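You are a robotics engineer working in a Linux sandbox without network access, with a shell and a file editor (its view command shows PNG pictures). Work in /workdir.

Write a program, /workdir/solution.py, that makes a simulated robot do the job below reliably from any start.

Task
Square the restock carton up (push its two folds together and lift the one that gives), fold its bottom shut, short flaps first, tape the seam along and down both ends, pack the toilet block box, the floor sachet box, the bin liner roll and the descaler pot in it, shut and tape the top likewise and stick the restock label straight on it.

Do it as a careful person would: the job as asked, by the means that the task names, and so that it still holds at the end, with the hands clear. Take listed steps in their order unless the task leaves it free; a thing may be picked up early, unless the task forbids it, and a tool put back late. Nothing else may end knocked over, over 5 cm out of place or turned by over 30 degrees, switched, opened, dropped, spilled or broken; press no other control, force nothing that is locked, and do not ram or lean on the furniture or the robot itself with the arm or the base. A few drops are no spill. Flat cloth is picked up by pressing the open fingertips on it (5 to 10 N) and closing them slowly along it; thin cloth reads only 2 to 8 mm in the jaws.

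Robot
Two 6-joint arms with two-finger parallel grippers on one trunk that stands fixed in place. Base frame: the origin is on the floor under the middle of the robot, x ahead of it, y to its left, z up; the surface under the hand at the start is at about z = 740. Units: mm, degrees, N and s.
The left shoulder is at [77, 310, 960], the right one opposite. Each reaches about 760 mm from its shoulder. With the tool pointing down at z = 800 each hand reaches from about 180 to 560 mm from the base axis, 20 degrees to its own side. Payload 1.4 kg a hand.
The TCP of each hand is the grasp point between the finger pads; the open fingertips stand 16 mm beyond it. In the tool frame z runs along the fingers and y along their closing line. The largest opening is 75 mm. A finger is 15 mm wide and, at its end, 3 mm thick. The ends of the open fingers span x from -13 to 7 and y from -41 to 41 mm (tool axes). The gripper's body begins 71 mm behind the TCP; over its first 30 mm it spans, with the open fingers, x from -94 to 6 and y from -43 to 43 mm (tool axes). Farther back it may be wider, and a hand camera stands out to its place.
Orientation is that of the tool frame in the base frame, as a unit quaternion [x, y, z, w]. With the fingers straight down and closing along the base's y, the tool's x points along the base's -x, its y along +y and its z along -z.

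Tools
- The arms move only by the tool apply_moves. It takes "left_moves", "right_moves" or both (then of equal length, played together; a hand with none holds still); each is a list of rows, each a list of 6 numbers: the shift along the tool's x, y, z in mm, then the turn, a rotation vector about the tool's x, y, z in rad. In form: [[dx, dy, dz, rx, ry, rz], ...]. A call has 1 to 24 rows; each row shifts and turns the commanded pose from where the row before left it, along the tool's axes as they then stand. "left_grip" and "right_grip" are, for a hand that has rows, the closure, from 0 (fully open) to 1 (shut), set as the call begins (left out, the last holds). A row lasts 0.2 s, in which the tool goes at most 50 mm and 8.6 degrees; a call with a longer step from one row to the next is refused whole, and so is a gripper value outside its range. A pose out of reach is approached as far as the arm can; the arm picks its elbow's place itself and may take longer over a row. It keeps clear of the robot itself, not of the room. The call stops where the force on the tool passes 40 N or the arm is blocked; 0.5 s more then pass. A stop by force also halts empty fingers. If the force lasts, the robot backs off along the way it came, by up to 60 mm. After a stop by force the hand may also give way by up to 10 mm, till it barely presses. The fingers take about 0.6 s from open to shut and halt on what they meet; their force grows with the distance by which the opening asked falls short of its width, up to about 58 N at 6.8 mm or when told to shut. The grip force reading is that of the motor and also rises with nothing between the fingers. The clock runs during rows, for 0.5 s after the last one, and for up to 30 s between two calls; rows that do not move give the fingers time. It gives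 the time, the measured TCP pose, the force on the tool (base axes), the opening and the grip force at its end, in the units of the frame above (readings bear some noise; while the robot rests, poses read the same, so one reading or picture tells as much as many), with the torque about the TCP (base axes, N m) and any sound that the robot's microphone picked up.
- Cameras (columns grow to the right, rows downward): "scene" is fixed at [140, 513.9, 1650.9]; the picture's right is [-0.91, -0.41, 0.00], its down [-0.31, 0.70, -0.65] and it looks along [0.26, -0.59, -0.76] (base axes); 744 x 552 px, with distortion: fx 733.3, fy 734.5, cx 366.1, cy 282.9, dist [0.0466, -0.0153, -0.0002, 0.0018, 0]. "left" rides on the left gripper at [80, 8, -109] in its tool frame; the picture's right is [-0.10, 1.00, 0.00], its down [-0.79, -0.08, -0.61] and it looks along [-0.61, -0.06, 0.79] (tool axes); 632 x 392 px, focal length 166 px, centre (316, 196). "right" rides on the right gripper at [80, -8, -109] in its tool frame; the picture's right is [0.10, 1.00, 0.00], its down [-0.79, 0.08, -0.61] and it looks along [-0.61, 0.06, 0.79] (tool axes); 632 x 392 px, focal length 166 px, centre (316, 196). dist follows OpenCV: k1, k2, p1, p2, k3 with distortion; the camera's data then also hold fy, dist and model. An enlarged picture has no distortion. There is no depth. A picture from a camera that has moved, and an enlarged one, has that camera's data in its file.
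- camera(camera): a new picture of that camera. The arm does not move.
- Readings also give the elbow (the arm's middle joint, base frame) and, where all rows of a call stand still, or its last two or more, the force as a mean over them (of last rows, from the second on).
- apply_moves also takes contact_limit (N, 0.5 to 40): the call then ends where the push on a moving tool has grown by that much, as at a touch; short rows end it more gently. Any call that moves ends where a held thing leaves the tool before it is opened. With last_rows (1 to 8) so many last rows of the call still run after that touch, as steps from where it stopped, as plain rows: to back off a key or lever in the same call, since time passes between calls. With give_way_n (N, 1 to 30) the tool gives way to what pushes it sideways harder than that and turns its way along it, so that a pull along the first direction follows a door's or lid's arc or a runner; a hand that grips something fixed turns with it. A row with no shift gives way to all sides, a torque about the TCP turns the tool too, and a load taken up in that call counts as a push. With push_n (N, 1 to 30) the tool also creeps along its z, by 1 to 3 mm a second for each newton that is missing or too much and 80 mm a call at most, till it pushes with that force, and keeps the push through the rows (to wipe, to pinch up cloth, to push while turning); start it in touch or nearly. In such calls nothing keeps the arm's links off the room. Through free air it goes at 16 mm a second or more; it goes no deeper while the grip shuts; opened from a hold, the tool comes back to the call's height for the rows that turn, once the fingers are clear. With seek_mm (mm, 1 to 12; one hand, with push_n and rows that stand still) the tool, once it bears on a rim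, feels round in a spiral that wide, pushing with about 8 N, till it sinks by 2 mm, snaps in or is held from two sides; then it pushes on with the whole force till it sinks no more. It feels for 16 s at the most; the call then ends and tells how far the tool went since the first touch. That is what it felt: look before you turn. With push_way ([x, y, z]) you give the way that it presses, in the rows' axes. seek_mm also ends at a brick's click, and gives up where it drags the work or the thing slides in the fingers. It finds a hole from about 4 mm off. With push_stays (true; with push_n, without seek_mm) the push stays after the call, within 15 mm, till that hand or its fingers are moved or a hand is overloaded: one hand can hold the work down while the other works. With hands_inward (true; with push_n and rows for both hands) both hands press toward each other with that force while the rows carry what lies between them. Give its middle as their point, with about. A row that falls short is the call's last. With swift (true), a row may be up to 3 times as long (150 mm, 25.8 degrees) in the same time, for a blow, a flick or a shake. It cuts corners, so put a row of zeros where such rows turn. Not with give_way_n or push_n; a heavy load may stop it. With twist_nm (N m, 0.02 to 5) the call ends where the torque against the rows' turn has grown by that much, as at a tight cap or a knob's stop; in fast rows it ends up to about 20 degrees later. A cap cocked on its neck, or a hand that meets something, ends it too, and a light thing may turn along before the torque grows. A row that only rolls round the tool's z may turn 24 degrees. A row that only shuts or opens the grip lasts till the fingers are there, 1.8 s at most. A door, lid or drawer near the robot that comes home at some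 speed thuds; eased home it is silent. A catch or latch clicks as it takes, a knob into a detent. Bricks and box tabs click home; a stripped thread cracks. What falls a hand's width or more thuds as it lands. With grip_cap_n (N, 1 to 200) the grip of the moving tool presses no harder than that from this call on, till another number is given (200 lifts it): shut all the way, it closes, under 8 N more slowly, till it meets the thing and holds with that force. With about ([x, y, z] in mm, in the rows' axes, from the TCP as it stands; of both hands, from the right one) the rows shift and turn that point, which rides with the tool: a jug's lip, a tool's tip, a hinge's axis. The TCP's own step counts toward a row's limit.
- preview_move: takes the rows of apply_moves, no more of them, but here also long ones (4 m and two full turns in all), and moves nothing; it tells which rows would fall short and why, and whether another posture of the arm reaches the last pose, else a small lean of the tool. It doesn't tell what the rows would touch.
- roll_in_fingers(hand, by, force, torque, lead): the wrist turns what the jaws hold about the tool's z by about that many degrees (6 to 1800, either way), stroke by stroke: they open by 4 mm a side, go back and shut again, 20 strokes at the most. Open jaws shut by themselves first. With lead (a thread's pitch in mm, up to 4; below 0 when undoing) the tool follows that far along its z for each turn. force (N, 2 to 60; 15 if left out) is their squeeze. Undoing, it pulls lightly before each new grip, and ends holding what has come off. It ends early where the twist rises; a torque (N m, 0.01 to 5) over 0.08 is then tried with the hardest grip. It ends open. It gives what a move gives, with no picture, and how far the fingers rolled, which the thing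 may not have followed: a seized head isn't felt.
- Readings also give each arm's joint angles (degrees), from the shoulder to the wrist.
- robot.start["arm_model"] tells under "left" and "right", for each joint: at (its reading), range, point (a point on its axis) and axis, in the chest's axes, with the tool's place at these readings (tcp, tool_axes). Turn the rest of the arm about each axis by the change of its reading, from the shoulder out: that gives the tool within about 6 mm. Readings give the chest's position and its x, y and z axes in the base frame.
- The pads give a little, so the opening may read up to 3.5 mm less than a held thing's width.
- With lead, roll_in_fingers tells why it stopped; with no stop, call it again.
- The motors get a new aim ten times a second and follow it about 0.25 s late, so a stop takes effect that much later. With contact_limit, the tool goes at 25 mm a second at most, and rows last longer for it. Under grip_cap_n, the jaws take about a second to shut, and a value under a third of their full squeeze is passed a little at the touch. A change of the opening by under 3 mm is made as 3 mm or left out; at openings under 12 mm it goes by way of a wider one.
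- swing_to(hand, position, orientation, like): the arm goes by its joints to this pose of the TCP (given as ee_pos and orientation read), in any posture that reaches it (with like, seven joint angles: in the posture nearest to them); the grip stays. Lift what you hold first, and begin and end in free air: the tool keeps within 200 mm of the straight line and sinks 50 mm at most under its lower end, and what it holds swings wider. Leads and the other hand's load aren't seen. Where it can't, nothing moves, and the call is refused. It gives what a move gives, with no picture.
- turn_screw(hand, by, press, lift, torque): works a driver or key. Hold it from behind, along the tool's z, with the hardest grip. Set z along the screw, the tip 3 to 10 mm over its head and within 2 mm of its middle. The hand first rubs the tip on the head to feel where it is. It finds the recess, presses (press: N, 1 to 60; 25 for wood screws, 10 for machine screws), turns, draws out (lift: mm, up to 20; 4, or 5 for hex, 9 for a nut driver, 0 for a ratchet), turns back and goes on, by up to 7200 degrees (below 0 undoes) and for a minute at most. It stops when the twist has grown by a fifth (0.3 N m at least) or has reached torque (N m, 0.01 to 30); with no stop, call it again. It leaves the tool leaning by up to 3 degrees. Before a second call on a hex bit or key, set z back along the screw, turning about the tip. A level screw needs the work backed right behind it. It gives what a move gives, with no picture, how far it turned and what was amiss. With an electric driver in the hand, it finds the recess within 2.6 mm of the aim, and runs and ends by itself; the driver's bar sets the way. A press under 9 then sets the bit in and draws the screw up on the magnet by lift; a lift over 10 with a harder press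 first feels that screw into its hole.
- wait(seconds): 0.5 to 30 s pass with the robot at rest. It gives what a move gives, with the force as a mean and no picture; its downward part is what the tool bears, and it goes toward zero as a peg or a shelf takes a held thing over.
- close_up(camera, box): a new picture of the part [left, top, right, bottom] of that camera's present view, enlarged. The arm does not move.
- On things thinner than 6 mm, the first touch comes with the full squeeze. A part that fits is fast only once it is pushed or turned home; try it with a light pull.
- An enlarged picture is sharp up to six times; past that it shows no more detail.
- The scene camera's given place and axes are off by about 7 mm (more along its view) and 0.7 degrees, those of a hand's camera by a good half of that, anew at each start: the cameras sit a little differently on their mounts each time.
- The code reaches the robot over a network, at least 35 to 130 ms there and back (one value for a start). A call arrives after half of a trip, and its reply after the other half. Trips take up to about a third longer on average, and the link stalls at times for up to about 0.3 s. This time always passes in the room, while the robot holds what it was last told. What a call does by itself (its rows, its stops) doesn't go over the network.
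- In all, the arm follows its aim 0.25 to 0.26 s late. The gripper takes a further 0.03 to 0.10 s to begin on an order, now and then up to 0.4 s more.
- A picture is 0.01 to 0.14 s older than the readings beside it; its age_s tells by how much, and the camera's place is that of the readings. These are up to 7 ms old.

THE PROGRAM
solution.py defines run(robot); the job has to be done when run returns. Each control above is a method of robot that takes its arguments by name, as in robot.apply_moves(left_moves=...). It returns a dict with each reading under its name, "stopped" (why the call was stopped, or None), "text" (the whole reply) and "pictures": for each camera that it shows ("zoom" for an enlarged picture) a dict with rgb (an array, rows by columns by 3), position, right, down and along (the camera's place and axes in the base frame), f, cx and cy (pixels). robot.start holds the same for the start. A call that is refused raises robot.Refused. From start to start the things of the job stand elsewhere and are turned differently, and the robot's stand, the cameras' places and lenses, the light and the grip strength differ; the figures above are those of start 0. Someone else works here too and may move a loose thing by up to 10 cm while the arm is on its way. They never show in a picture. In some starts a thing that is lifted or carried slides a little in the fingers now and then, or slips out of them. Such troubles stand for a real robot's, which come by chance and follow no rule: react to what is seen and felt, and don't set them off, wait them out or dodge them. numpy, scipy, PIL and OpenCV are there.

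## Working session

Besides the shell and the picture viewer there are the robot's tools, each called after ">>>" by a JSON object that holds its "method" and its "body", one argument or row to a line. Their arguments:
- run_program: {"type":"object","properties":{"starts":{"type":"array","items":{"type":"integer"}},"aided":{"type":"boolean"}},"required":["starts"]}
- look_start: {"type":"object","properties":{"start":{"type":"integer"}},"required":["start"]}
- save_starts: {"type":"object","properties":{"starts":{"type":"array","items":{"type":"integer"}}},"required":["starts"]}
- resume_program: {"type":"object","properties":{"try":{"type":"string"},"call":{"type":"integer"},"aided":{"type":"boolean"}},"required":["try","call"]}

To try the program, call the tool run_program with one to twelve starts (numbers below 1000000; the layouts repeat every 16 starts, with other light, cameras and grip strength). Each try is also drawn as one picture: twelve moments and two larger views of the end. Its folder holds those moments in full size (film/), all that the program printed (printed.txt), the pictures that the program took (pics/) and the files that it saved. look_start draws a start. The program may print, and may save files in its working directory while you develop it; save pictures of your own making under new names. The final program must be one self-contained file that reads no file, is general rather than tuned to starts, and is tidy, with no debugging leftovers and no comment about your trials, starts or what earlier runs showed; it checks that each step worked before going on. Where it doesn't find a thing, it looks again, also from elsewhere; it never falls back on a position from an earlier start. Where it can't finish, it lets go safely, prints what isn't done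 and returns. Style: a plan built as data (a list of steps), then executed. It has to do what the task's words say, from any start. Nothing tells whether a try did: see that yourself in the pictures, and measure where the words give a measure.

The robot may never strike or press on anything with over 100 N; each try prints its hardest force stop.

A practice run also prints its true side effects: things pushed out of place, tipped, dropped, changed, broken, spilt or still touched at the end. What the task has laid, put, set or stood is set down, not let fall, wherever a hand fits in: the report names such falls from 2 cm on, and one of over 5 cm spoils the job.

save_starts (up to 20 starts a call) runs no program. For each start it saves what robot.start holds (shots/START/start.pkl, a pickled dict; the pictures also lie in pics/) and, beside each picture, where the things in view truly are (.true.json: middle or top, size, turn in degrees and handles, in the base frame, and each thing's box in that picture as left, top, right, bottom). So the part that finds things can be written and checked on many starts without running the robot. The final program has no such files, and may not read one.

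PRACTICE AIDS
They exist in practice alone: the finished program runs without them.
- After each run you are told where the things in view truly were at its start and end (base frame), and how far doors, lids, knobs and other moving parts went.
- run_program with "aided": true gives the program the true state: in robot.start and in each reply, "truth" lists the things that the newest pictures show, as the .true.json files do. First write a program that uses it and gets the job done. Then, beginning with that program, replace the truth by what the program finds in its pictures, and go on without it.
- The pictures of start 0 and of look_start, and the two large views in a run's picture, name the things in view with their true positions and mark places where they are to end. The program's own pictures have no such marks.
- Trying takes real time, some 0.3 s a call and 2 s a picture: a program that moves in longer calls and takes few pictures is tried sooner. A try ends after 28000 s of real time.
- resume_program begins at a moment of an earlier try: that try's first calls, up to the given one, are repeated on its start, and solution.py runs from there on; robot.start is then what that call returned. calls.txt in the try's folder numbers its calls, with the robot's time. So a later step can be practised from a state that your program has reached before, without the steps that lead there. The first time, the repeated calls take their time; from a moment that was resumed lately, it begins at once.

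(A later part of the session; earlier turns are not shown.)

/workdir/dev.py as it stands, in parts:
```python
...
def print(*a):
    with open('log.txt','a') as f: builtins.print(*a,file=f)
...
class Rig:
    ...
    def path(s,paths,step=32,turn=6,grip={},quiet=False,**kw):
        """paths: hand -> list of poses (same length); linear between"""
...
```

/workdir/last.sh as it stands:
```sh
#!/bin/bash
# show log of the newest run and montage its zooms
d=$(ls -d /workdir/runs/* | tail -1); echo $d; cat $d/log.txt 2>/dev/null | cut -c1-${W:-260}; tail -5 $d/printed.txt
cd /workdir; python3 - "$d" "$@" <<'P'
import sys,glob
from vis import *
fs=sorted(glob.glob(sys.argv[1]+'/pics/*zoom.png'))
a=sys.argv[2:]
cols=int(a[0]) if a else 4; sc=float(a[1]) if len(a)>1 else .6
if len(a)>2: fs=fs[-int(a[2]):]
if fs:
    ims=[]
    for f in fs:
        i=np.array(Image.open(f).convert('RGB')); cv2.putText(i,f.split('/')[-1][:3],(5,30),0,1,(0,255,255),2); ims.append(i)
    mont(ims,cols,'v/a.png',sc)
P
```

```bash
cd /workdir; ./last.sh 4 .55
```

```text
/workdir/runs/009_start0
touch #2 l tip [421.   4. 745.] m-c [0. 0. 0.] F [-0.  1. -1.] w 0.0
touch #3 r tip [ 421. -442.  744.] m-c [0. 0. 0.] F [-1.  1.  1.] w 0.0
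in #4 l tip [421. -12. 745.] m-c [1. 3. 0.] F [-3.  4.  1.] w 0.0
in #4 r tip [ 422. -425.  744.] m-c [ 2. -5. -1.] F [ 4. -5. -2.] w 0.0
in2 #5 l tip [421. -11. 745.] m-c [ 1.  4. -0.] F [-4.  4.  3.] w 0.0
in2 #5 r tip [ 426. -424.  744.] m-c [  6. -19.  -2.] F [ 2. -7. -1.] w 0.0
     :[420, -132, 742, -89, 0] backB:0 backT:0 backW:178 frontB:0 frontT:0 leftB:0 leftT:0 leftW:2
arc20 #7 l tip [421. -11. 745.] m-c [ 1.  4. -0.] F [-2.  5.  3.] w 0.0
arc20 #7 r tip [ 428. -420.  794.] m-c [  8. -22.  -2.] F [-2. -5. -2.] w 0.0
     :[421, -131, 756, -89, 7] backB:0 backT:0 backW:178 frontB:0 frontT:0 leftB:0 leftT:0 leftW:2
arc45 #9 l tip [421. -11. 745.] m-c [ 1.  4. -0.] F [-3.  5.  4.] w 0.0
arc45 #9 r tip [ 437. -405.  852.] m-c [ 17. -43.   1.] F [ 3. -9.  1.] w 0.0
     :[424, -127, 773, -88, 15] backB:0 backT:0 backW:178 frontB:0 frontT:0 leftB:0 leftT:0 leftW:2
arc70 #11 l tip [421. -10. 745.] m-c [ 1.  5. -0.] F [-4.  5.  4.] w 0.0
arc70 #11 r tip [ 463. -383.  904.] m-c [ 43. -76.  17.] F [  4. -15.   5.] w 0.0
     :[432, -121, 788, -84, 23] backB:0 backT:0 backW:178 frontB:0 frontT:0 leftB:0 leftT:0 leftW:2
arc90 #13 l tip [421.  -9. 745.] m-c [ 1.  6. -0.] F [-3.  6.  4.] w 0.0
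arc90 #13 r tip [ 498. -356.  945.] m-c [  78. -101.   49.] F [  6. -20.   9.] w 0.0
     :[443, -113, 801, -77, 29] backB:0 backT:0 backW:177 frontB:0 frontT:0 leftB:0 leftT:0 leftW:2
  >> 21.2 ['stopped in row 6 (right hand): the arm was blocked; the commanded pose is now the measured one']
arc110 #15 l tip [419.   4. 745.] m-c [-1. 19. -0.] F [-0.  0.  0.] w 0.0
arc110 #15 r tip [ 550. -316.  987.] m-c [0. 0. 0.] F [ 0. -0.  2.] w 0.0
     :[456, -114, 773, -70, 7] backB:-1 backT:-1 backW:178 frontB:1 frontT:1 leftB:0 leftT:-1 leftW:2
     :[454, -114, 760, -71, 7] backB:-1 backW:178 frontB:1 frontT:1 leftB:-1 leftT:-1 leftW:2
     :[454, -114, 760, -71, 7] backB:-1 backW:178 frontB:1 frontT:1 leftB:-1 leftT:-1 leftW:2
```

View /workdir/v/a.png

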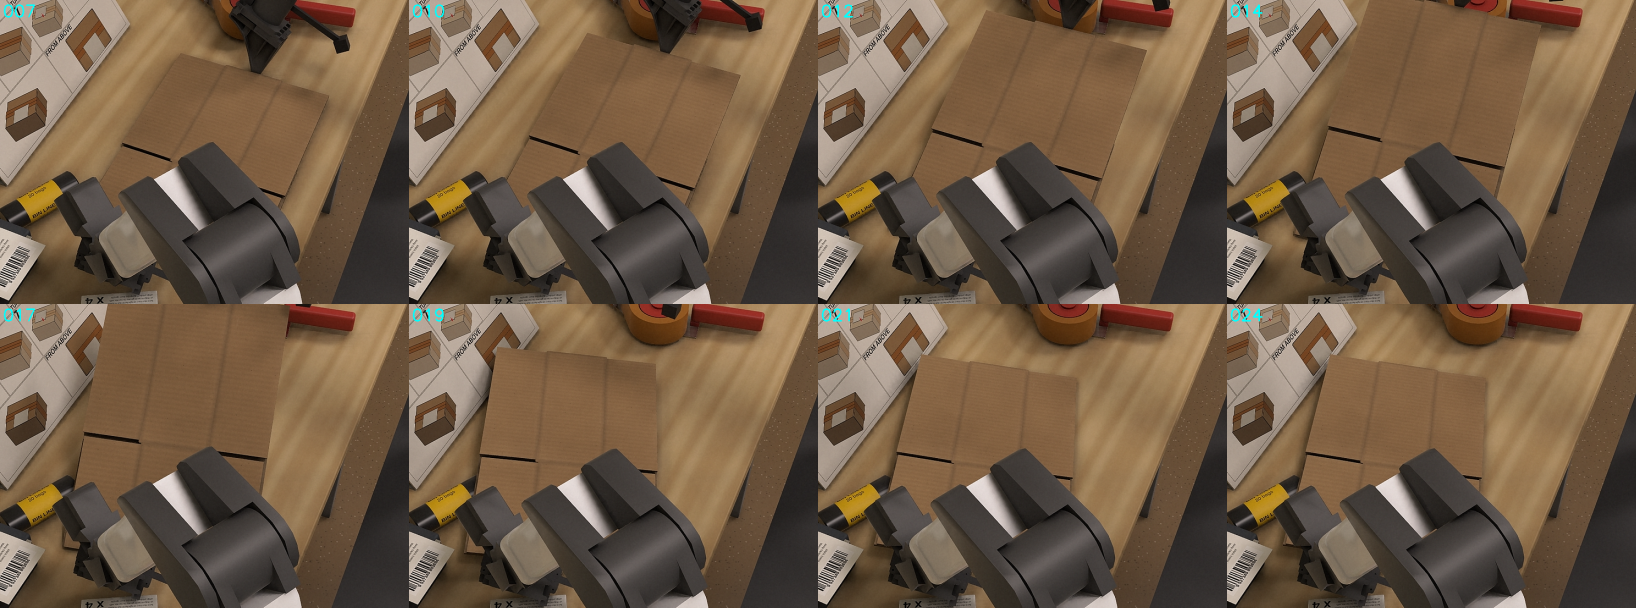

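```bash
cd /workdir && ls && cat kin.py dev.py solution.py last.sh
```

```text
__pycache__
align.py
ba.py
carve.py
chk.py
dev.py
fit1.py
fit2.py
kin.py
last.sh
pba.py
pics
runs
sfm.py
shots
solution.py
start0
v
vis.py
import numpy as np
from scipy.spatial.transform import Rotation as Rot
UP=np.array([0,0,1.])
SIDE={'left':1,'right':-1}
LO=np.array([-148,-88,2,-88,2,-118.]); HI=np.array([173,118,175,88,178,118.])
L1,L2,A2,L3,L4,OX=264.,252.3,13.76,73.8,166.4,44.2
def unit(v):
    v=np.asarray(v,float); return v/np.linalg.norm(v)
def rot(axis,deg): return Rot.from_rotvec(unit(axis)*np.radians(deg)).as_matrix()
def pose(p,R):
    T=np.eye(4); T[:3,:3]=R; T[:3,3]=p; return T
def frame(z,x):
    z=unit(z); x=np.asarray(x,float); x=unit(x-z*(x@z)); return np.column_stack([x,np.cross(z,x),z])
def hdg(a): a=np.radians(a); return np.array([np.cos(a),np.sin(a),0.])
def chain(h,q):
    s=SIDE[h]; u=hdg(-s*q[0]); r=np.radians
    d=lambda a:np.sin(r(a))*u+np.cos(r(a))*UP
    S=np.array([60,300.*s,960])+20*u; E=S+L1*d(q[1]); P=E+L2*d(q[1]+q[2]-A2)
    ph=q[1]+q[2]+q[3]; W=P+L3*d(ph); n=d(ph-90)
    z=rot(n,s*(q[4]-90))@d(ph); x=rot(z,-s*q[5])@-n
    return S,E,P,W,pose(W+L4*z+OX*x,np.column_stack([x,np.cross(z,x),z]))
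def fk(h,q): return chain(h,q)[-1]
def ik(h,T):
    """vectorised: T (...,4,4) -> q (...,6), margin"""
    s=SIDE[h]; x=T[...,:3,0]; z=T[...,:3,2]
    W=T[...,:3,3]-L4*z-OX*x-np.array([60,300.*s,960])
    psi=np.arctan2(W[...,1],W[...,0]); c,sn=np.cos(psi),np.sin(psi)
    zu=z[...,0]*c+z[...,1]*sn; zv=-z[...,0]*sn+z[...,1]*c
    ph=np.arctan2(zu,z[...,2]); ph=np.where(ph<-1.2,ph+2*np.pi,ph)
    q5=90+s*np.degrees(np.arcsin(np.clip(zv,-1,1)))
    r=np.hypot(W[...,0],W[...,1])-20-L3*np.sin(ph); hz=W[...,2]-L3*np.cos(ph)
    D=np.hypot(r,hz)
    e=np.arccos(np.clip((D*D-L1*L1-L2*L2)/(2*L1*L2),-1,1))
    q2=np.degrees(np.arctan2(r,hz)-np.arctan2(L2*np.sin(e),L1+L2*np.cos(e))); q3=np.degrees(e)+A2
    q4=np.degrees(ph)-q2-q3
    m=np.stack([np.cos(ph)*c,np.cos(ph)*sn,-np.sin(ph)],-1)
    q6=-s*np.degrees(np.arctan2((np.cross(m,x)*z).sum(-1),(m*x).sum(-1)))
    q=np.stack([-s*np.degrees(psi),q2,q3,q4,q5,q6],-1)
    marg=np.minimum(np.minimum(q-LO,HI-q).min(-1),(L1+L2-D)/2)
    return q,marg
def jac(h,q):
    T=fk(h,q); J=np.zeros((6,6))
    for i in range(6):
        d=np.array(q,float); d[i]+=.01; U=fk(h,d)
        J[:3,i]=(U[:3,3]-T[:3,3])/1000; J[3:,i]=Rot.from_matrix(U[:3,:3]@T[:3,:3].T).as_rotvec()
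    return J/np.radians(.01)
def interp(A,B,t):
    w=Rot.from_matrix(A[:3,:3].T@B[:3,:3]).as_rotvec()
    return pose(A[:3,3]+t*(B[:3,3]-A[:3,3]),A[:3,:3]@Rot.from_rotvec(w*t).as_matrix())
def gap(A,B):
    return np.linalg.norm(A[:3,3]-B[:3,3]),np.degrees(Rot.from_matrix(A[:3,:3].T@B[:3,:3]).magnitude())
def row(A,B):
    D=np.linalg.inv(A)@B
    return [float(v) for v in (*D[:3,3],*Rot.from_matrix(D[:3,:3]).as_rotvec())]
def down(head=0,tilt=0,roll=0):
    """fingers down, leaning by tilt toward heading head; roll about the fingers"""
    return rot(UP,head)@rot([0,1,0],-tilt)@np.diag([-1.,1,-1])@rot(UP,roll)
import numpy as np, pickle, time
from kin import *
np.set_printoptions(precision=1,suppress=True,linewidth=200)
import builtins
def print(*a):
    with open('log.txt','a') as f: builtins.print(*a,file=f)
OFF0={'left':np.array([-.65,.2,.6,1.85,-2.05,-4.75]),'right':np.array([.1,.05,-.45,-4.85,.35,-1.6])}
import kin
BASE0={'left':np.array([10.3,-1,3.2]),'right':np.array([-20.5,1.9,1.])}
def fk(h,q):
    T=kin.fk(h,q); T[:3,3]+=BASE0[h]; return T
def ik(h,T):
    T=np.array(T); T[...,:3,3]-=BASE0[h]; return kin.ik(h,T)
FRIC=np.array([.26,.72,.5,.45,.45,.35])
class Rig:
    def __init__(s,robot,prev=None,off=OFF0):
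        s.off=off; s.raw={}; s.lead={h:np.zeros(6) for h in SIDE}; s.hist={}
        s.r=robot; s.meas={}; s.q={}; s.F={}; s.M={}; s.w={}; s.truth={}; s.log=[]; s.n=-1; s.t=0
        s.take(robot.start)
        if len(s.meas)<2: s.take(robot.wait(seconds=.5))
        s.cmd={h:s.meas[h].copy() for h in SIDE}
        s.sent={h:s.raw[h].copy() for h in SIDE}
        if prev:
            d=pickle.load(open(prev[0]+'/state.pkl','rb')); s.scene=d['scene']; k=max(n for n in d['hist'] if n<=prev[1])
            s.cmd,s.sent,s.lead=d['hist'][k]; s.n=prev[1]+s.n; s.hist={n:v for n,v in d['hist'].items() if n<=k}
        else: s.scene=robot.start['pictures']['scene']
    def mark(s): s.hist[s.n]=(dict(s.cmd),dict(s.sent),dict(s.lead)); s.save()
    def take(s,r):
        s.n+=1; s.last=r; s.t=r.get('time_s',s.t)
        for h in SIDE:
            if h+'_ee_pos' in r:
                s.raw[h]=pose(r[h+'_ee_pos'],Rot.from_quat(r[h+'_orientation']).as_matrix())
                s.q[h]=kin.ik(h,s.raw[h])[0]+s.off[h]; s.meas[h]=fk(h,s.q[h])
                s.F[h]=np.array(r.get(h+'_mean force',r[h+'_contact_force'])); s.M[h]=np.array(r[h+'_ft_torque']); s.w[h]=r[h+'_gripper_width']
        if r.get('pictures'): s.truth={}
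        for t in r.get('truth',[]): s.truth[t['name']]=t
        return r
    def rep(s,tag='',hs=SIDE):
        for h in hs:
            m,c=s.meas[h],s.cmd[h]
            print(f'{tag} #{s.n} {h[0]} tip',tipof(m).round(),'m-c',(tipof(m)-tipof(c)).round(),'F',s.F[h].round(),'w',s.w[h])
    def path(s,paths,step=32,turn=6,grip={},quiet=False,**kw):
        """paths: hand -> list of poses (same length); linear between"""
        hs=list(paths); cur={h:s.cmd[h] for h in hs}; pts={h:[] for h in hs}
        for k in range(len(paths[hs[0]])):
            n=1
            for h in hs:
                d,a=gap(cur[h],paths[h][k]); n=max(n,int(np.ceil(d/step)),int(np.ceil(a/turn)))
            for h in hs:
                pts[h]+=[interp(cur[h],paths[h][k],(i+1)/n) for i in range(n)]; cur[h]=paths[h][k]
        for h in hs:
            q,m=ik(h,np.array(pts[h]))
            q=q-s.off[h]; m=np.minimum(m.clip(None,0)*(q[:,2]+s.off[h][2]<14),np.minimum(q-LO,HI-q).min(1)-.5)
            if m.min()<0: print('UNREACH',h,m.argmin(),len(m),m.min(),q[m.argmin()])
        N=len(pts[hs[0]])
        for i in range(0,N,24):
            a=dict(kw)
            for h in hs:
                seq=[s.sent[h]]; qp=ik(h,s.cmd[h])[0]
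                for T in pts[h][i:i+24]:
                    q=ik(h,T)[0]; s.lead[h]=np.clip(s.lead[h]+2*(q-qp),-FRIC,FRIC); qp=q; s.cmd[h]=T
                    seq.append(kin.fk(h,np.clip(q-s.off[h]+s.lead[h],LO+.3,HI-.3)))
                a[h+'_moves']=[row(A,B) for A,B in zip(seq,seq[1:])]
                if h in grip: a[h+'_grip']=grip[h]
                s.sent[h]=seq[-1]
            r=s.take(s.r.apply_moves(**a))
            extra=[l for l in r['text'].split('\n') if not l.startswith(('time_s','chest','left_','right_','left joints','right joints','stops so far'))]
            if extra and not quiet: print('  >>',s.t,extra)
            s.log.append(dict(t=s.t,cmd={h:s.cmd[h].copy() for h in SIDE},meas=dict(s.meas),q=dict(s.q),F=dict(s.F),M=dict(s.M),hs=hs))
            if r['stopped']:
                for h in hs: s.cmd[h]=s.meas[h].copy(); s.sent[h]=s.raw[h].copy(); s.lead[h]=np.zeros(6)
                s.mark(); return False
            s.mark()
        return True
    def go(s,h,T,grip=None,**kw):
        return s.path({h:T if isinstance(T,list) else [T]},grip={} if grip is None else {h:grip},**kw)
    def shift(s,h,d,**kw):
        T=s.cmd[h].copy(); T[:3,3]+=d; return s.go(h,T,**kw)
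    def grip(s,h,g,**kw): return s.go(h,[s.cmd[h]]*1,grip=g,**kw)
    def swing(s,h,T):
        q=ik(h,T)[0]
        r=s.take(s.r.swing_to(hand=h,position=T[:3,3].tolist(),orientation=Rot.from_matrix(T[:3,:3]).as_quat().tolist(),like=np.insert(q,2,0).tolist()))
        s.cmd[h]=T.copy()
        if r['stopped']: print('  STOP',r['stopped'])
    def cam(s,c): return s.take(s.r.camera(camera=c))['pictures'][c]
    def zoom(s,c,box): return s.take(s.r.close_up(camera=c,box=[int(b) for b in box]))['pictures']['zoom']
    def zoom_at(s,c,X,size):
        """close-up about world point X spanning size mm"""
        from vis import proj
        if c=='scene':
            p=s.scene; Wd,Hd=744,552
        else:
            p=s.handcam(c); Wd,Hd=632,392
        u,v=proj(p,np.array(X,float)); z=(np.array(X)-p['position'])@p['along']
        w=min(p['f']*size/z,Wd); hh=w*Hd/Wd
        u=np.clip(u,w/2,Wd-w/2); v=np.clip(v,hh/2,Hd-hh/2)
        return s.zoom(c,[u-w/2,v-hh/2,u+w/2,v+hh/2])
    def handcam(s,h):
        k=SIDE[h]; T=s.meas[h]; R=T[:3,:3]
        return dict(position=T[:3,3]+R@[80,8*k,-109],right=R@[-.098*k,.995,0],down=R@[-.79,-.078*k,-.608],along=R@[-.605,-.06*k,.794],f=166,cx=316,cy=196)
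    def carton(s,tag=''):
        print(tag,'   ',*[f'{k}:{v}' for k,v in sorted({n.replace('restock carton','').strip().replace(' flap','').replace(' wall','W').replace(' bottom','B').replace(' top','T'):(int(t['now']) if 'now' in t else [int(v) for v in (*t['centre'],t['yaw'],t['tilt'])]) for n,t in s.truth.items() if n.startswith('restock carton') and 'inside' not in n}.items())])
    def save(s,name='state.pkl'): pickle.dump(dict(hist=s.hist,log=s.log,truth=s.truth,scene={k:v for k,v in s.scene.items() if k!='rgb'}),open(name,'wb'))
    def settle(s,h,T,n=2):
        for i in range(n):
            C=s.cmd[h].copy(); m=s.meas[h]; C[:3,3]+=T[:3,3]-m[:3,3]; C[:3,:3]=T[:3,:3]@m[:3,:3].T@C[:3,:3]
            s.go(h,C)
def tip(p,R): return pose(np.asarray(p,float)-R@[-1,0,15],R)
def tipof(T): return T[:3,3]+T[:3,:3]@[-1,0,15]
def jpath(h,A,B,n=12):
    qa,qb=ik(h,A)[0],ik(h,B)[0]
    return [fk(h,qa+(qb-qa)*t) for t in np.linspace(0,1,n+1)[1:-1]]+[B]
import sys; sys.path.insert(0,'/workdir')
from dev import *
def run(robot):
    g=Rig(robot); C=np.array([420,-170,820.])
    RL=frame([0.25,-.55,-.8],[-1,0,0]); RR=frame([0.35,.42,-.85],[-1,0,0])
    g.path({'left':[tip([400,20,900],RL),tip([420,5,770],RL)],'right':[tip([400,-450,900],RR),tip([420,-440,770],RR)]},grip={'left':1,'right':1})
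    for h in SIDE:
        g.shift(h,[0,0,-60],contact_limit=6,step=10,quiet=True); g.rep('touch',[h])
    z={h:tipof(g.meas[h])[2] for h in SIDE}
    g.path({'left':[tip([420,-15,z['left']],RL)],'right':[tip([420,-420,z['right']+1],RR)]},step=8); g.rep('in')
    g.path({'right':[tip([420,-405,z['right']+2],RR)]},step=5); g.rep('in2'); g.zoom_at('scene',C,600); g.carton()
    for a0,a1 in ((2,20),(20,45),(45,70),(70,90),(90,110)):
        g.go('right',[tip([420,-255-152*np.cos(np.radians(a)),z['right']+152*np.sin(np.radians(a))],RR) for a in np.linspace(a0,a1,7)[1:]])
        g.rep(f'arc{a1}'); g.zoom_at('scene',C,600); g.carton()
    g.shift('right',[0,-120,40],step=15);g.zoom_at('scene',C,600); g.carton()
    g.take(g.r.wait(seconds=5));g.zoom_at('scene',C,600); g.carton()
#!/bin/bash
# show log of the newest run and montage its zooms
d=$(ls -d /workdir/runs/* | tail -1); echo $d; cat $d/log.txt 2>/dev/null | cut -c1-${W:-260}; tail -5 $d/printed.txt
cd /workdir; python3 - "$d" "$@" <<'P'
import sys,glob
from vis import *
fs=sorted(glob.glob(sys.argv[1]+'/pics/*zoom.png'))
a=sys.argv[2:]
cols=int(a[0]) if a else 4; sc=float(a[1]) if len(a)>1 else .6
if len(a)>2: fs=fs[-int(a[2]):]
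if fs:
    ims=[]
    for f in fs:
        i=np.array(Image.open(f).convert('RGB')); cv2.putText(i,f.split('/')[-1][:3],(5,30),0,1,(0,255,255),2); ims.append(i)
    mont(ims,cols,'v/a.png',sc)
P
```

View /workdir/start0/pics/000_scene.png

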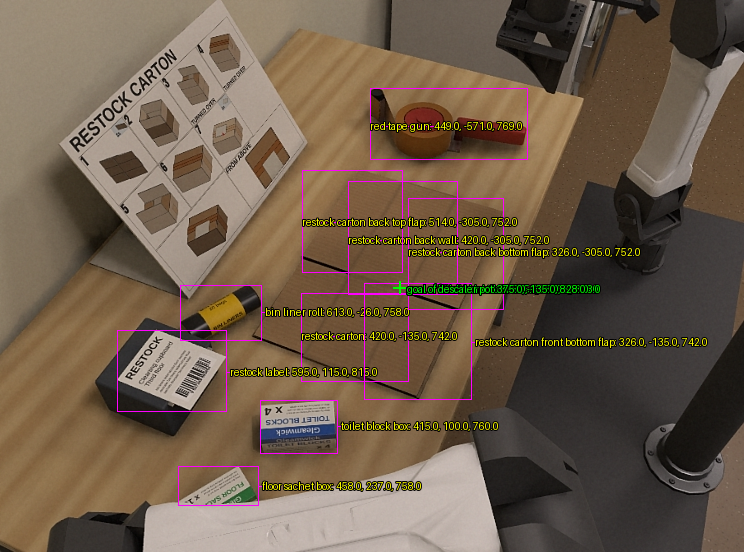

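```bash
cd /workdir && python3 -c "
import json
d=json.load(open('shots/0/pics/000_scene.true.json')) if __import__('os').path.exists('shots/0/pics/000_scene.true.json') else None
import glob
print(glob.glob('shots/0/*')+glob.glob('shots/0/*/*'))
for f in glob.glob('shots/0/**/*scene*.true.json',recursive=True):
    d=json.load(open(f))
    for t in (d if isinstance(d,list) else d.get('things',d)): print(t)
"; cat runs/009_start0/log.txt; ls runs; cat vis.py
```

```text
['shots/0/start.pkl', 'shots/0/pics', 'shots/0/pics/000_scene.png', 'shots/0/pics/000_left.json', 'shots/0/pics/000_left.png', 'shots/0/pics/000_scene.json', 'shots/0/pics/000_scene.true.json', 'shots/0/pics/000_right.true.json', 'shots/0/pics/000_right.png', 'shots/0/pics/000_left.true.json', 'shots/0/pics/000_right.json']
{'name': 'restock carton', 'centre': [420.0, -135.0, 742.0], 'size': [240.0, 101.0, 4.0], 'yaw': -90.0, 'tilt': 0, 'foot_top_z': [740.0, 743.0], 'box': [301, 293, 408, 381]}
{'name': 'toilet block box', 'centre': [415.0, 100.0, 760.0], 'size': [100.0, 52.0, 40.0], 'yaw': 28.0, 'tilt': 0, 'foot_top_z': [740.0, 780.0], 'box': [260, 400, 337, 453]}
{'name': 'restock carton inside', 'top': [375.0, -135.0, 828.0], 'size': [228.0, 158.0], 'yaw': -90.0}
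{'name': 'floor sachet box', 'centre': [458.0, 237.0, 758.0], 'size': [85.0, 48.0, 36.0], 'yaw': 58.0, 'tilt': 0, 'foot_top_z': [740.0, 776.0], 'box': [178, 466, 258, 505]}
{'name': 'bin liner roll', 'centre': [613.0, -26.0, 758.0], 'size': [120.0, 44.0, 36.0], 'yaw': -118.0, 'tilt': 0, 'foot_top_z': [740.0, 776.0], 'box': [180, 285, 261, 340]}
{'name': 'descaler pot', 'centre': [323.0, 236.0, 760.0], 'size': [52.0, 52.0, 41.0], 'yaw': -176.0, 'tilt': 0, 'foot_top_z': [740.0, 781.0]}
{'name': 'restock label', 'centre': [595.0, 115.0, 815.0], 'size': [91.0, 114.0, 0.0], 'yaw': -90.0, 'tilt': 0, 'foot_top_z': [814.0, 816.0], 'box': [117, 330, 226, 411]}
{'name': 'restock carton back bottom flap', 'centre': [326.0, -305.0, 752.0], 'handles': [[291.0, -344.0, 752.0]], 'moves': 'turns', 'axis': [0.0, -1.0, 0.0], 'pivot': [369.0, -305.0, 752.0], 'now': 0.0, 'shut_open': [90.0, 0.0], 'box': [408, 198, 503, 309]}
{'name': 'red tape gun', 'centre': [449.0, -571.0, 769.0], 'size': [307.0, 125.0, 58.0], 'yaw': 10.0, 'tilt': 0, 'foot_top_z': [740.0, 798.0], 'handles': [[360.0, -604.0, 769.0]], 'box': [370, 88, 527, 159]}
{'name': 'restock carton back wall', 'centre': [420.0, -305.0, 752.0], 'moves': 'turns', 'axis': [-1.0, 0.0, 0.0], 'pivot': [420.0, -425.0, 750.0], 'now': 178.0, 'shut_open': [90.0, 0.0], 'box': [348, 181, 457, 294]}
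{'name': 'restock carton back top flap', 'centre': [514.0, -305.0, 752.0], 'handles': [[548.0, -305.0, 752.0]], 'moves': 'turns', 'axis': [0.0, 1.0, 0.0], 'pivot': [471.0, -305.0, 752.0], 'now': 0.0, 'shut_open': [90.0, 0.0], 'box': [302, 170, 402, 272]}
{'name': 'restock carton front bottom flap', 'centre': [326.0, -135.0, 742.0], 'handles': [[291.0, -96.0, 742.0]], 'moves': 'turns', 'axis': [0.0, 1.0, 0.0], 'pivot': [369.0, -135.0, 742.0], 'now': 0.0, 'shut_open': [90.0, 0.0], 'box': [364, 283, 471, 399]}
touch #2 l tip [421.   4. 745.] m-c [0. 0. 0.] F [-0.  1. -1.] w 0.0
touch #3 r tip [ 421. -442.  744.] m-c [0. 0. 0.] F [-1.  1.  1.] w 0.0
in #4 l tip [421. -12. 745.] m-c [1. 3. 0.] F [-3.  4.  1.] w 0.0
in #4 r tip [ 422. -425.  744.] m-c [ 2. -5. -1.] F [ 4. -5. -2.] w 0.0
in2 #5 l tip [421. -11. 745.] m-c [ 1.  4. -0.] F [-4.  4.  3.] w 0.0
in2 #5 r tip [ 426. -424.  744.] m-c [  6. -19.  -2.] F [ 2. -7. -1.] w 0.0
     :[420, -132, 742, -89, 0] backB:0 backT:0 backW:178 frontB:0 frontT:0 leftB:0 leftT:0 leftW:2
arc20 #7 l tip [421. -11. 745.] m-c [ 1.  4. -0.] F [-2.  5.  3.] w 0.0
arc20 #7 r tip [ 428. -420.  794.] m-c [  8. -22.  -2.] F [-2. -5. -2.] w 0.0
     :[421, -131, 756, -89, 7] backB:0 backT:0 backW:178 frontB:0 frontT:0 leftB:0 leftT:0 leftW:2
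arc45 #9 l tip [421. -11. 745.] m-c [ 1.  4. -0.] F [-3.  5.  4.] w 0.0
arc45 #9 r tip [ 437. -405.  852.] m-c [ 17. -43.   1.] F [ 3. -9.  1.] w 0.0
     :[424, -127, 773, -88, 15] backB:0 backT:0 backW:178 frontB:0 frontT:0 leftB:0 leftT:0 leftW:2
arc70 #11 l tip [421. -10. 745.] m-c [ 1.  5. -0.] F [-4.  5.  4.] w 0.0
arc70 #11 r tip [ 463. -383.  904.] m-c [ 43. -76.  17.] F [  4. -15.   5.] w 0.0
     :[432, -121, 788, -84, 23] backB:0 backT:0 backW:178 frontB:0 frontT:0 leftB:0 leftT:0 leftW:2
arc90 #13 l tip [421.  -9. 745.] m-c [ 1.  6. -0.] F [-3.  6.  4.] w 0.0
arc90 #13 r tip [ 498. -356.  945.] m-c [  78. -101.   49.] F [  6. -20.   9.] w 0.0
     :[443, -113, 801, -77, 29] backB:0 backT:0 backW:177 frontB:0 frontT:0 leftB:0 leftT:0 leftW:2
  >> 21.2 ['stopped in row 6 (right hand): the arm was blocked; the commanded pose is now the measured one']
arc110 #15 l tip [419.   4. 745.] m-c [-1. 19. -0.] F [-0.  0.  0.] w 0.0
arc110 #15 r tip [ 550. -316.  987.] m-c [0. 0. 0.] F [ 0. -0.  2.] w 0.0
     :[456, -114, 773, -70, 7] backB:-1 backT:-1 backW:178 frontB:1 frontT:1 leftB:0 leftT:-1 leftW:2
     :[454, -114, 760, -71, 7] backB:-1 backW:178 frontB:1 frontT:1 leftB:-1 leftT:-1 leftW:2
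     :[454, -114, 760, -71, 7] backB:-1 backW:178 frontB:1 frontT:1 leftB:-1 leftT:-1 leftW:2
002_start0
003_start0
004_start0
005_start0
006_start0
006_start16
007_start0
008_start0
009_start0
import numpy as np, cv2, json, pickle
from PIL import Image
def loadpic(path):
    d=json.load(open(path.replace('.png','.json')))
    p={k:(np.array(v,float) if isinstance(v,list) else v) for k,v in d.items()}
    p['rgb']=np.array(Image.open(path).convert('RGB'))
    return p
def proj(p,X):
    X=np.asarray(X,float)-p['position']
    z=X@p['along']; z=np.where(z>1,z,np.nan)
    x=X@p['right']/z; y=X@p['down']/z
    if p.get('dist') is not None:
        k1,k2,p1,p2,k3=p['dist'][:5]; r2=x*x+y*y
        r2=np.where(r2<1.5,r2,np.nan)
        g=1+k1*r2+k2*r2*r2+k3*r2**3
        x,y=x*g+2*p1*x*y+p2*(r2+2*x*x), y*g+p1*(r2+2*y*y)+2*p2*x*y
    return np.stack([p['f']*x+p['cx'],p.get('fy',p['f'])*y+p['cy']],-1)
def ortho(p,x0,x1,y0,y1,z,res):
    xs=np.arange(x1,x0,-res); ys=np.arange(y1,y0,-res)
    X=np.stack(np.broadcast_arrays(xs[:,None],ys[None,:],z),-1)
    uv=np.nan_to_num(proj(p,X),nan=-10).astype(np.float32)
    return cv2.remap(p['rgb'],uv[...,0],uv[...,1],cv2.INTER_LINEAR)
def mont(ims,cols,out,scale=1):
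    ims=[np.array(Image.open(i).convert('RGB')) if isinstance(i,str) else i for i in ims]
    if scale!=1: ims=[cv2.resize(i,None,fx=scale,fy=scale,interpolation=cv2.INTER_AREA) for i in ims]
    h=max(i.shape[0] for i in ims); w=max(i.shape[1] for i in ims)
    rows=-(-len(ims)//cols)
    W=np.zeros((rows*h,cols*w,3),np.uint8)
    for k,i in enumerate(ims): W[k//cols*h:k//cols*h+i.shape[0],k%cols*w:k%cols*w+i.shape[1]]=i
    Image.fromarray(W).save(out)
```

```bash
cd /workdir && cat > /tmp/k.py <<'E'
import sys; sys.path.insert(0,'/workdir')
import pickle, numpy as np, kin, dev, glob
np.set_printoptions(precision=2,suppress=True,linewidth=200)
X=[];Y=[]
for run in ['009_start0','008_start0']:
    try: d=pickle.load(open(f'runs/{run}/state.pkl','rb'))
    except Exception as e: print(e); continue
    ks=sorted(d['hist'])
    for k,l in zip(ks,d['log']):
        cmd,sent,lead=d['hist'][k]
        for h in l['hs']:
            qs=kin.ik(h,sent[h])[0]; qm=l['q'][h]-dev.OFF0[h]
            tau=kin.jac(h,qm).T@np.r_[l['F'][h],l['M'][h]]
            print(run,k,h[0],'dq',qs-qm,'tau',tau)
            X.append(np.radians(qs-qm));Y.append(tau)
X=np.array(X);Y=np.array(Y)
print(-(X*Y).sum(0)/(X*X).sum(0))
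E
python3 /tmp/k.py
```

```text
009_start0 1 l dq [ 0.21  0.88 -0.84 -0.81  0.31  0.42] tau [ 0.46  0.37  2.23  1.3  -0.47 -0.11]
009_start0 1 r dq [ 0.26  0.75  0.26 -0.37  0.06  0.5 ] tau [-0.4  -1.15 -1.04 -0.25 -0.1   0.02]
009_start0 2 l dq [0. 0. 0. 0. 0. 0.] tau [-0.27  0.39  0.39  0.19  0.11 -0.06]
009_start0 3 r dq [0. 0. 0. 0. 0. 0.] tau [ 0.23 -0.03  0.36  0.35 -0.13  0.1 ]
009_start0 4 l dq [ 0.57  0.97 -0.87  0.59  0.26  0.73] tau [-0.11  0.31  1.47  0.77 -0.17 -0.21]
009_start0 4 r dq [ 0.52 -0.81  0.57  0.51 -0.12  0.47] tau [-1.21 -0.46 -1.75 -1.19  0.43 -0.21]
009_start0 5 r dq [ 1.4  -0.79  0.9   1.76 -1.57  1.21] tau [-2.14 -0.67 -1.96 -1.29  0.8  -0.35]
009_start0 7 r dq [ 1.49 -0.87  0.11  2.97 -1.92  1.45] tau [-1.82  0.42 -0.07 -0.35  0.84 -0.32]
009_start0 9 r dq [ 2.46 -0.02  0.99  5.92 -5.1   2.37] tau [-3.01 -1.04 -2.38 -1.58  1.07 -0.46]
009_start0 11 r dq [  4.2    1.16   2.09   9.43 -10.39   3.66] tau [-5.65 -2.45 -4.12 -2.31  2.08 -0.75]
009_start0 13 r dq [  5.8    2.72   3.29  14.99 -14.36   4.82] tau [-8.1  -4.02 -6.01 -3.21  2.94 -0.94]
009_start0 15 r dq [0. 0. 0. 0. 0. 0.] tau [-0.12 -0.88 -0.86 -0.4   0.07  0.04]
009_start0 17 r dq [-0.03 -0.65 -0.2  -3.02  0.81  0.03] tau [ 1.13  1.2   2.85  1.88 -0.37  0.15]
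008_start0 1 l dq [ 2.47 -0.31  0.94 -0.46  0.37 -0.09] tau [ 0.34 -0.31 -1.53 -0.98 -0.21  0.03]
008_start0 2 r dq [-2.57 -0.23  0.24  0.1  -0.2   0.2 ] tau [-0.85 -0.94 -1.54 -0.71  0.38 -0.12]
008_start0 3 r dq [-2.59 -0.28  0.25 -0.05 -0.19  0.26] tau [-0.29 -0.5  -0.88 -0.39  0.13 -0.05]
008_start0 5 r dq [-2.66 -0.23  0.13  0.28  0.05  0.7 ] tau [-0.    0.07 -0.16 -0.07  0.01 -0.06]
008_start0 7 r dq [-2.64 -0.26  0.14  0.22  0.16  1.02] tau [ 0.07  0.13 -0.19 -0.09 -0.03 -0.04]
008_start0 9 r dq [-2.59 -0.21  0.11  0.23  0.18  0.84] tau [-0.14 -0.1  -0.46 -0.24  0.08 -0.04]
008_start0 11 r dq [-2.62 -0.27  0.11  0.12  0.31  0.96] tau [-0.07 -0.1  -0.51 -0.28  0.06 -0.11]
008_start0 13 r dq [-2.61 -0.3  -0.06  0.42  0.39  1.08] tau [-0.    0.24  0.18  0.09  0.04 -0.04]
008_start0 15 r dq [-2.58 -0.28  0.02  0.22  0.27  0.91] tau [-0.17 -0.08 -0.24 -0.1   0.09 -0.03]
008_start0 17 r dq [-2.57 -0.31  0.    0.38  0.14  0.94] tau [-0.12 -0.54 -0.84 -0.39  0.04  0.07]
008_start0 19 r dq [-2.61 -0.27 -0.05  0.48  0.11  1.  ] tau [-0.04 -0.22 -0.3  -0.16  0.04 -0.07]
008_start0 21 r dq [-2.64 -0.31 -0.19  0.75  0.17  0.82] tau [-0.28 -0.1  -0.46 -0.21  0.15  0.01]
008_start0 23 r dq [-2.67 -0.3  -0.13  0.67  0.09  0.26] tau [-0.16 -0.49 -0.76 -0.35  0.05  0.14]
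008_start0 25 r dq [-2.73 -0.3  -0.05  0.47  0.18 -0.2 ] tau [-0.59 -0.12 -0.17 -0.09  0.24 -0.03]
008_start0 27 r dq [-2.9  -0.25 -0.11  0.5  -0.1   0.1 ] tau [-0.15  0.29  0.29  0.13  0.06  0.01]
008_start0 29 r dq [-3.01 -0.19 -0.09  0.22 -0.19  0.01] tau [-0.14  0.22  0.47  0.22  0.05  0.02]
008_start0 31 r dq [-2.87 -0.2  -0.05  0.25  0.01 -0.07] tau [ 0.05  0.19  0.1   0.07 -0.01  0.07]
008_start0 33 r dq [-2.94 -0.2  -0.13  0.42 -0.09 -0.03] tau [ 0.24  0.64  0.41  0.2  -0.14  0.08]
008_start0 35 r dq [-2.85 -0.31 -0.25  0.76 -0.11 -0.1 ] tau [-0.2  -0.69 -1.37 -0.61  0.12 -0.09]
008_start0 37 r dq [-2.94 -0.27 -0.32  0.79  0.11 -0.06] tau [-0.02 -0.8  -0.83 -0.45 -0.03 -0.06]
008_start0 39 r dq [-3.15  0.55 -1.4   0.91 -0.49  0.2 ] tau [ 0.67  0.5   1.64  1.01 -0.24  0.16]
008_start0 41 r dq [-3.06  0.22 -1.06  0.79 -0.32  0.5 ] tau [ 0.58  0.24  1.12  0.74 -0.23  0.09]
008_start0 43 r dq [-3.    0.17 -1.04  0.76 -0.18  0.66] tau [ 0.15 -0.09  0.32  0.31 -0.06  0.  ]
008_start0 45 r dq [-2.99  0.   -0.92  0.66 -0.14  1.07] tau [ 0.59  0.53  1.28  0.75 -0.24  0.06]
008_start0 47 r dq [-2.84  0.01 -0.95  0.74  0.01  1.14] tau [ 0.47 -0.12 -0.41 -0.3  -0.11 -0.04]
008_start0 49 r dq [-2.91 -0.02 -0.95  0.74 -0.04  0.81] tau [-0.    0.14  0.39  0.22  0.06 -0.08]
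008_start0 51 r dq [-2.76 -0.02 -0.89  0.61  0.13  1.09] tau [ 0.41  0.03  0.48  0.36 -0.17 -0.04]
008_start0 53 r dq [-2.83 -0.01 -0.93  0.74 -0.07  0.83] tau [ 0.05 -0.22 -0.13  0.01 -0.02 -0.06]
008_start0 55 r dq [-2.85  0.13 -1.14  0.98 -0.02  0.84] tau [-0.1  -0.07 -0.18 -0.07  0.03 -0.01]
008_start0 57 r dq [-2.88  0.1  -1.04  0.86 -0.13  0.58] tau [ 0.04  0.03  0.11  0.07  0.   -0.03]
008_start0 59 r dq [-2.77  0.12 -1.1   0.94  0.13  0.21] tau [ 0.11  0.32  0.66  0.33  0.04 -0.01]
008_start0 61 r dq [-2.87  0.05 -0.96  0.81  0.09  0.15] tau [ 0.03  0.02 -0.02 -0.03 -0.05  0.04]
008_start0 63 r dq [-2.97  0.06 -0.98  0.87 -0.03 -0.1 ] tau [-0.18  0.05 -0.07 -0.05  0.09  0.02]
008_start0 65 r dq [-2.85  0.05 -0.97  0.91  0.03  0.04] tau [ 0.3  -0.08  0.18  0.18 -0.15  0.08]
008_start0 67 r dq [-2.87  0.07 -0.97  0.89  0.02 -0.22] tau [ 0.08 -0.09 -0.06  0.   -0.06  0.02]
008_start0 69 r dq [-2.83  0.06 -0.96  0.87 -0.11 -0.07] tau [-0.39 -0.25 -0.48 -0.27  0.17 -0.02]
008_start0 71 r dq [-2.98  0.06 -0.88  0.78 -0.13 -0.15] tau [-0.02  0.25  0.65  0.4  -0.    0.14]
008_start0 73 r dq [-2.85  0.11 -1.02  1.05 -0.11 -0.28] tau [ 0.34  0.14  0.4   0.28 -0.15  0.1 ]
008_start0 75 r dq [-2.61 -0.07 -1.75  1.28  0.44  1.25] tau [ 0.35  0.58  0.74  0.11 -0.23  0.02]
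008_start0 76 r dq [-2.66  0.02 -1.47  1.21  0.46  1.22] tau [ 0.06  0.2   0.93  0.51 -0.11 -0.03]
[13.24 48.16 62.7  12.67 11.93  8.84]
```

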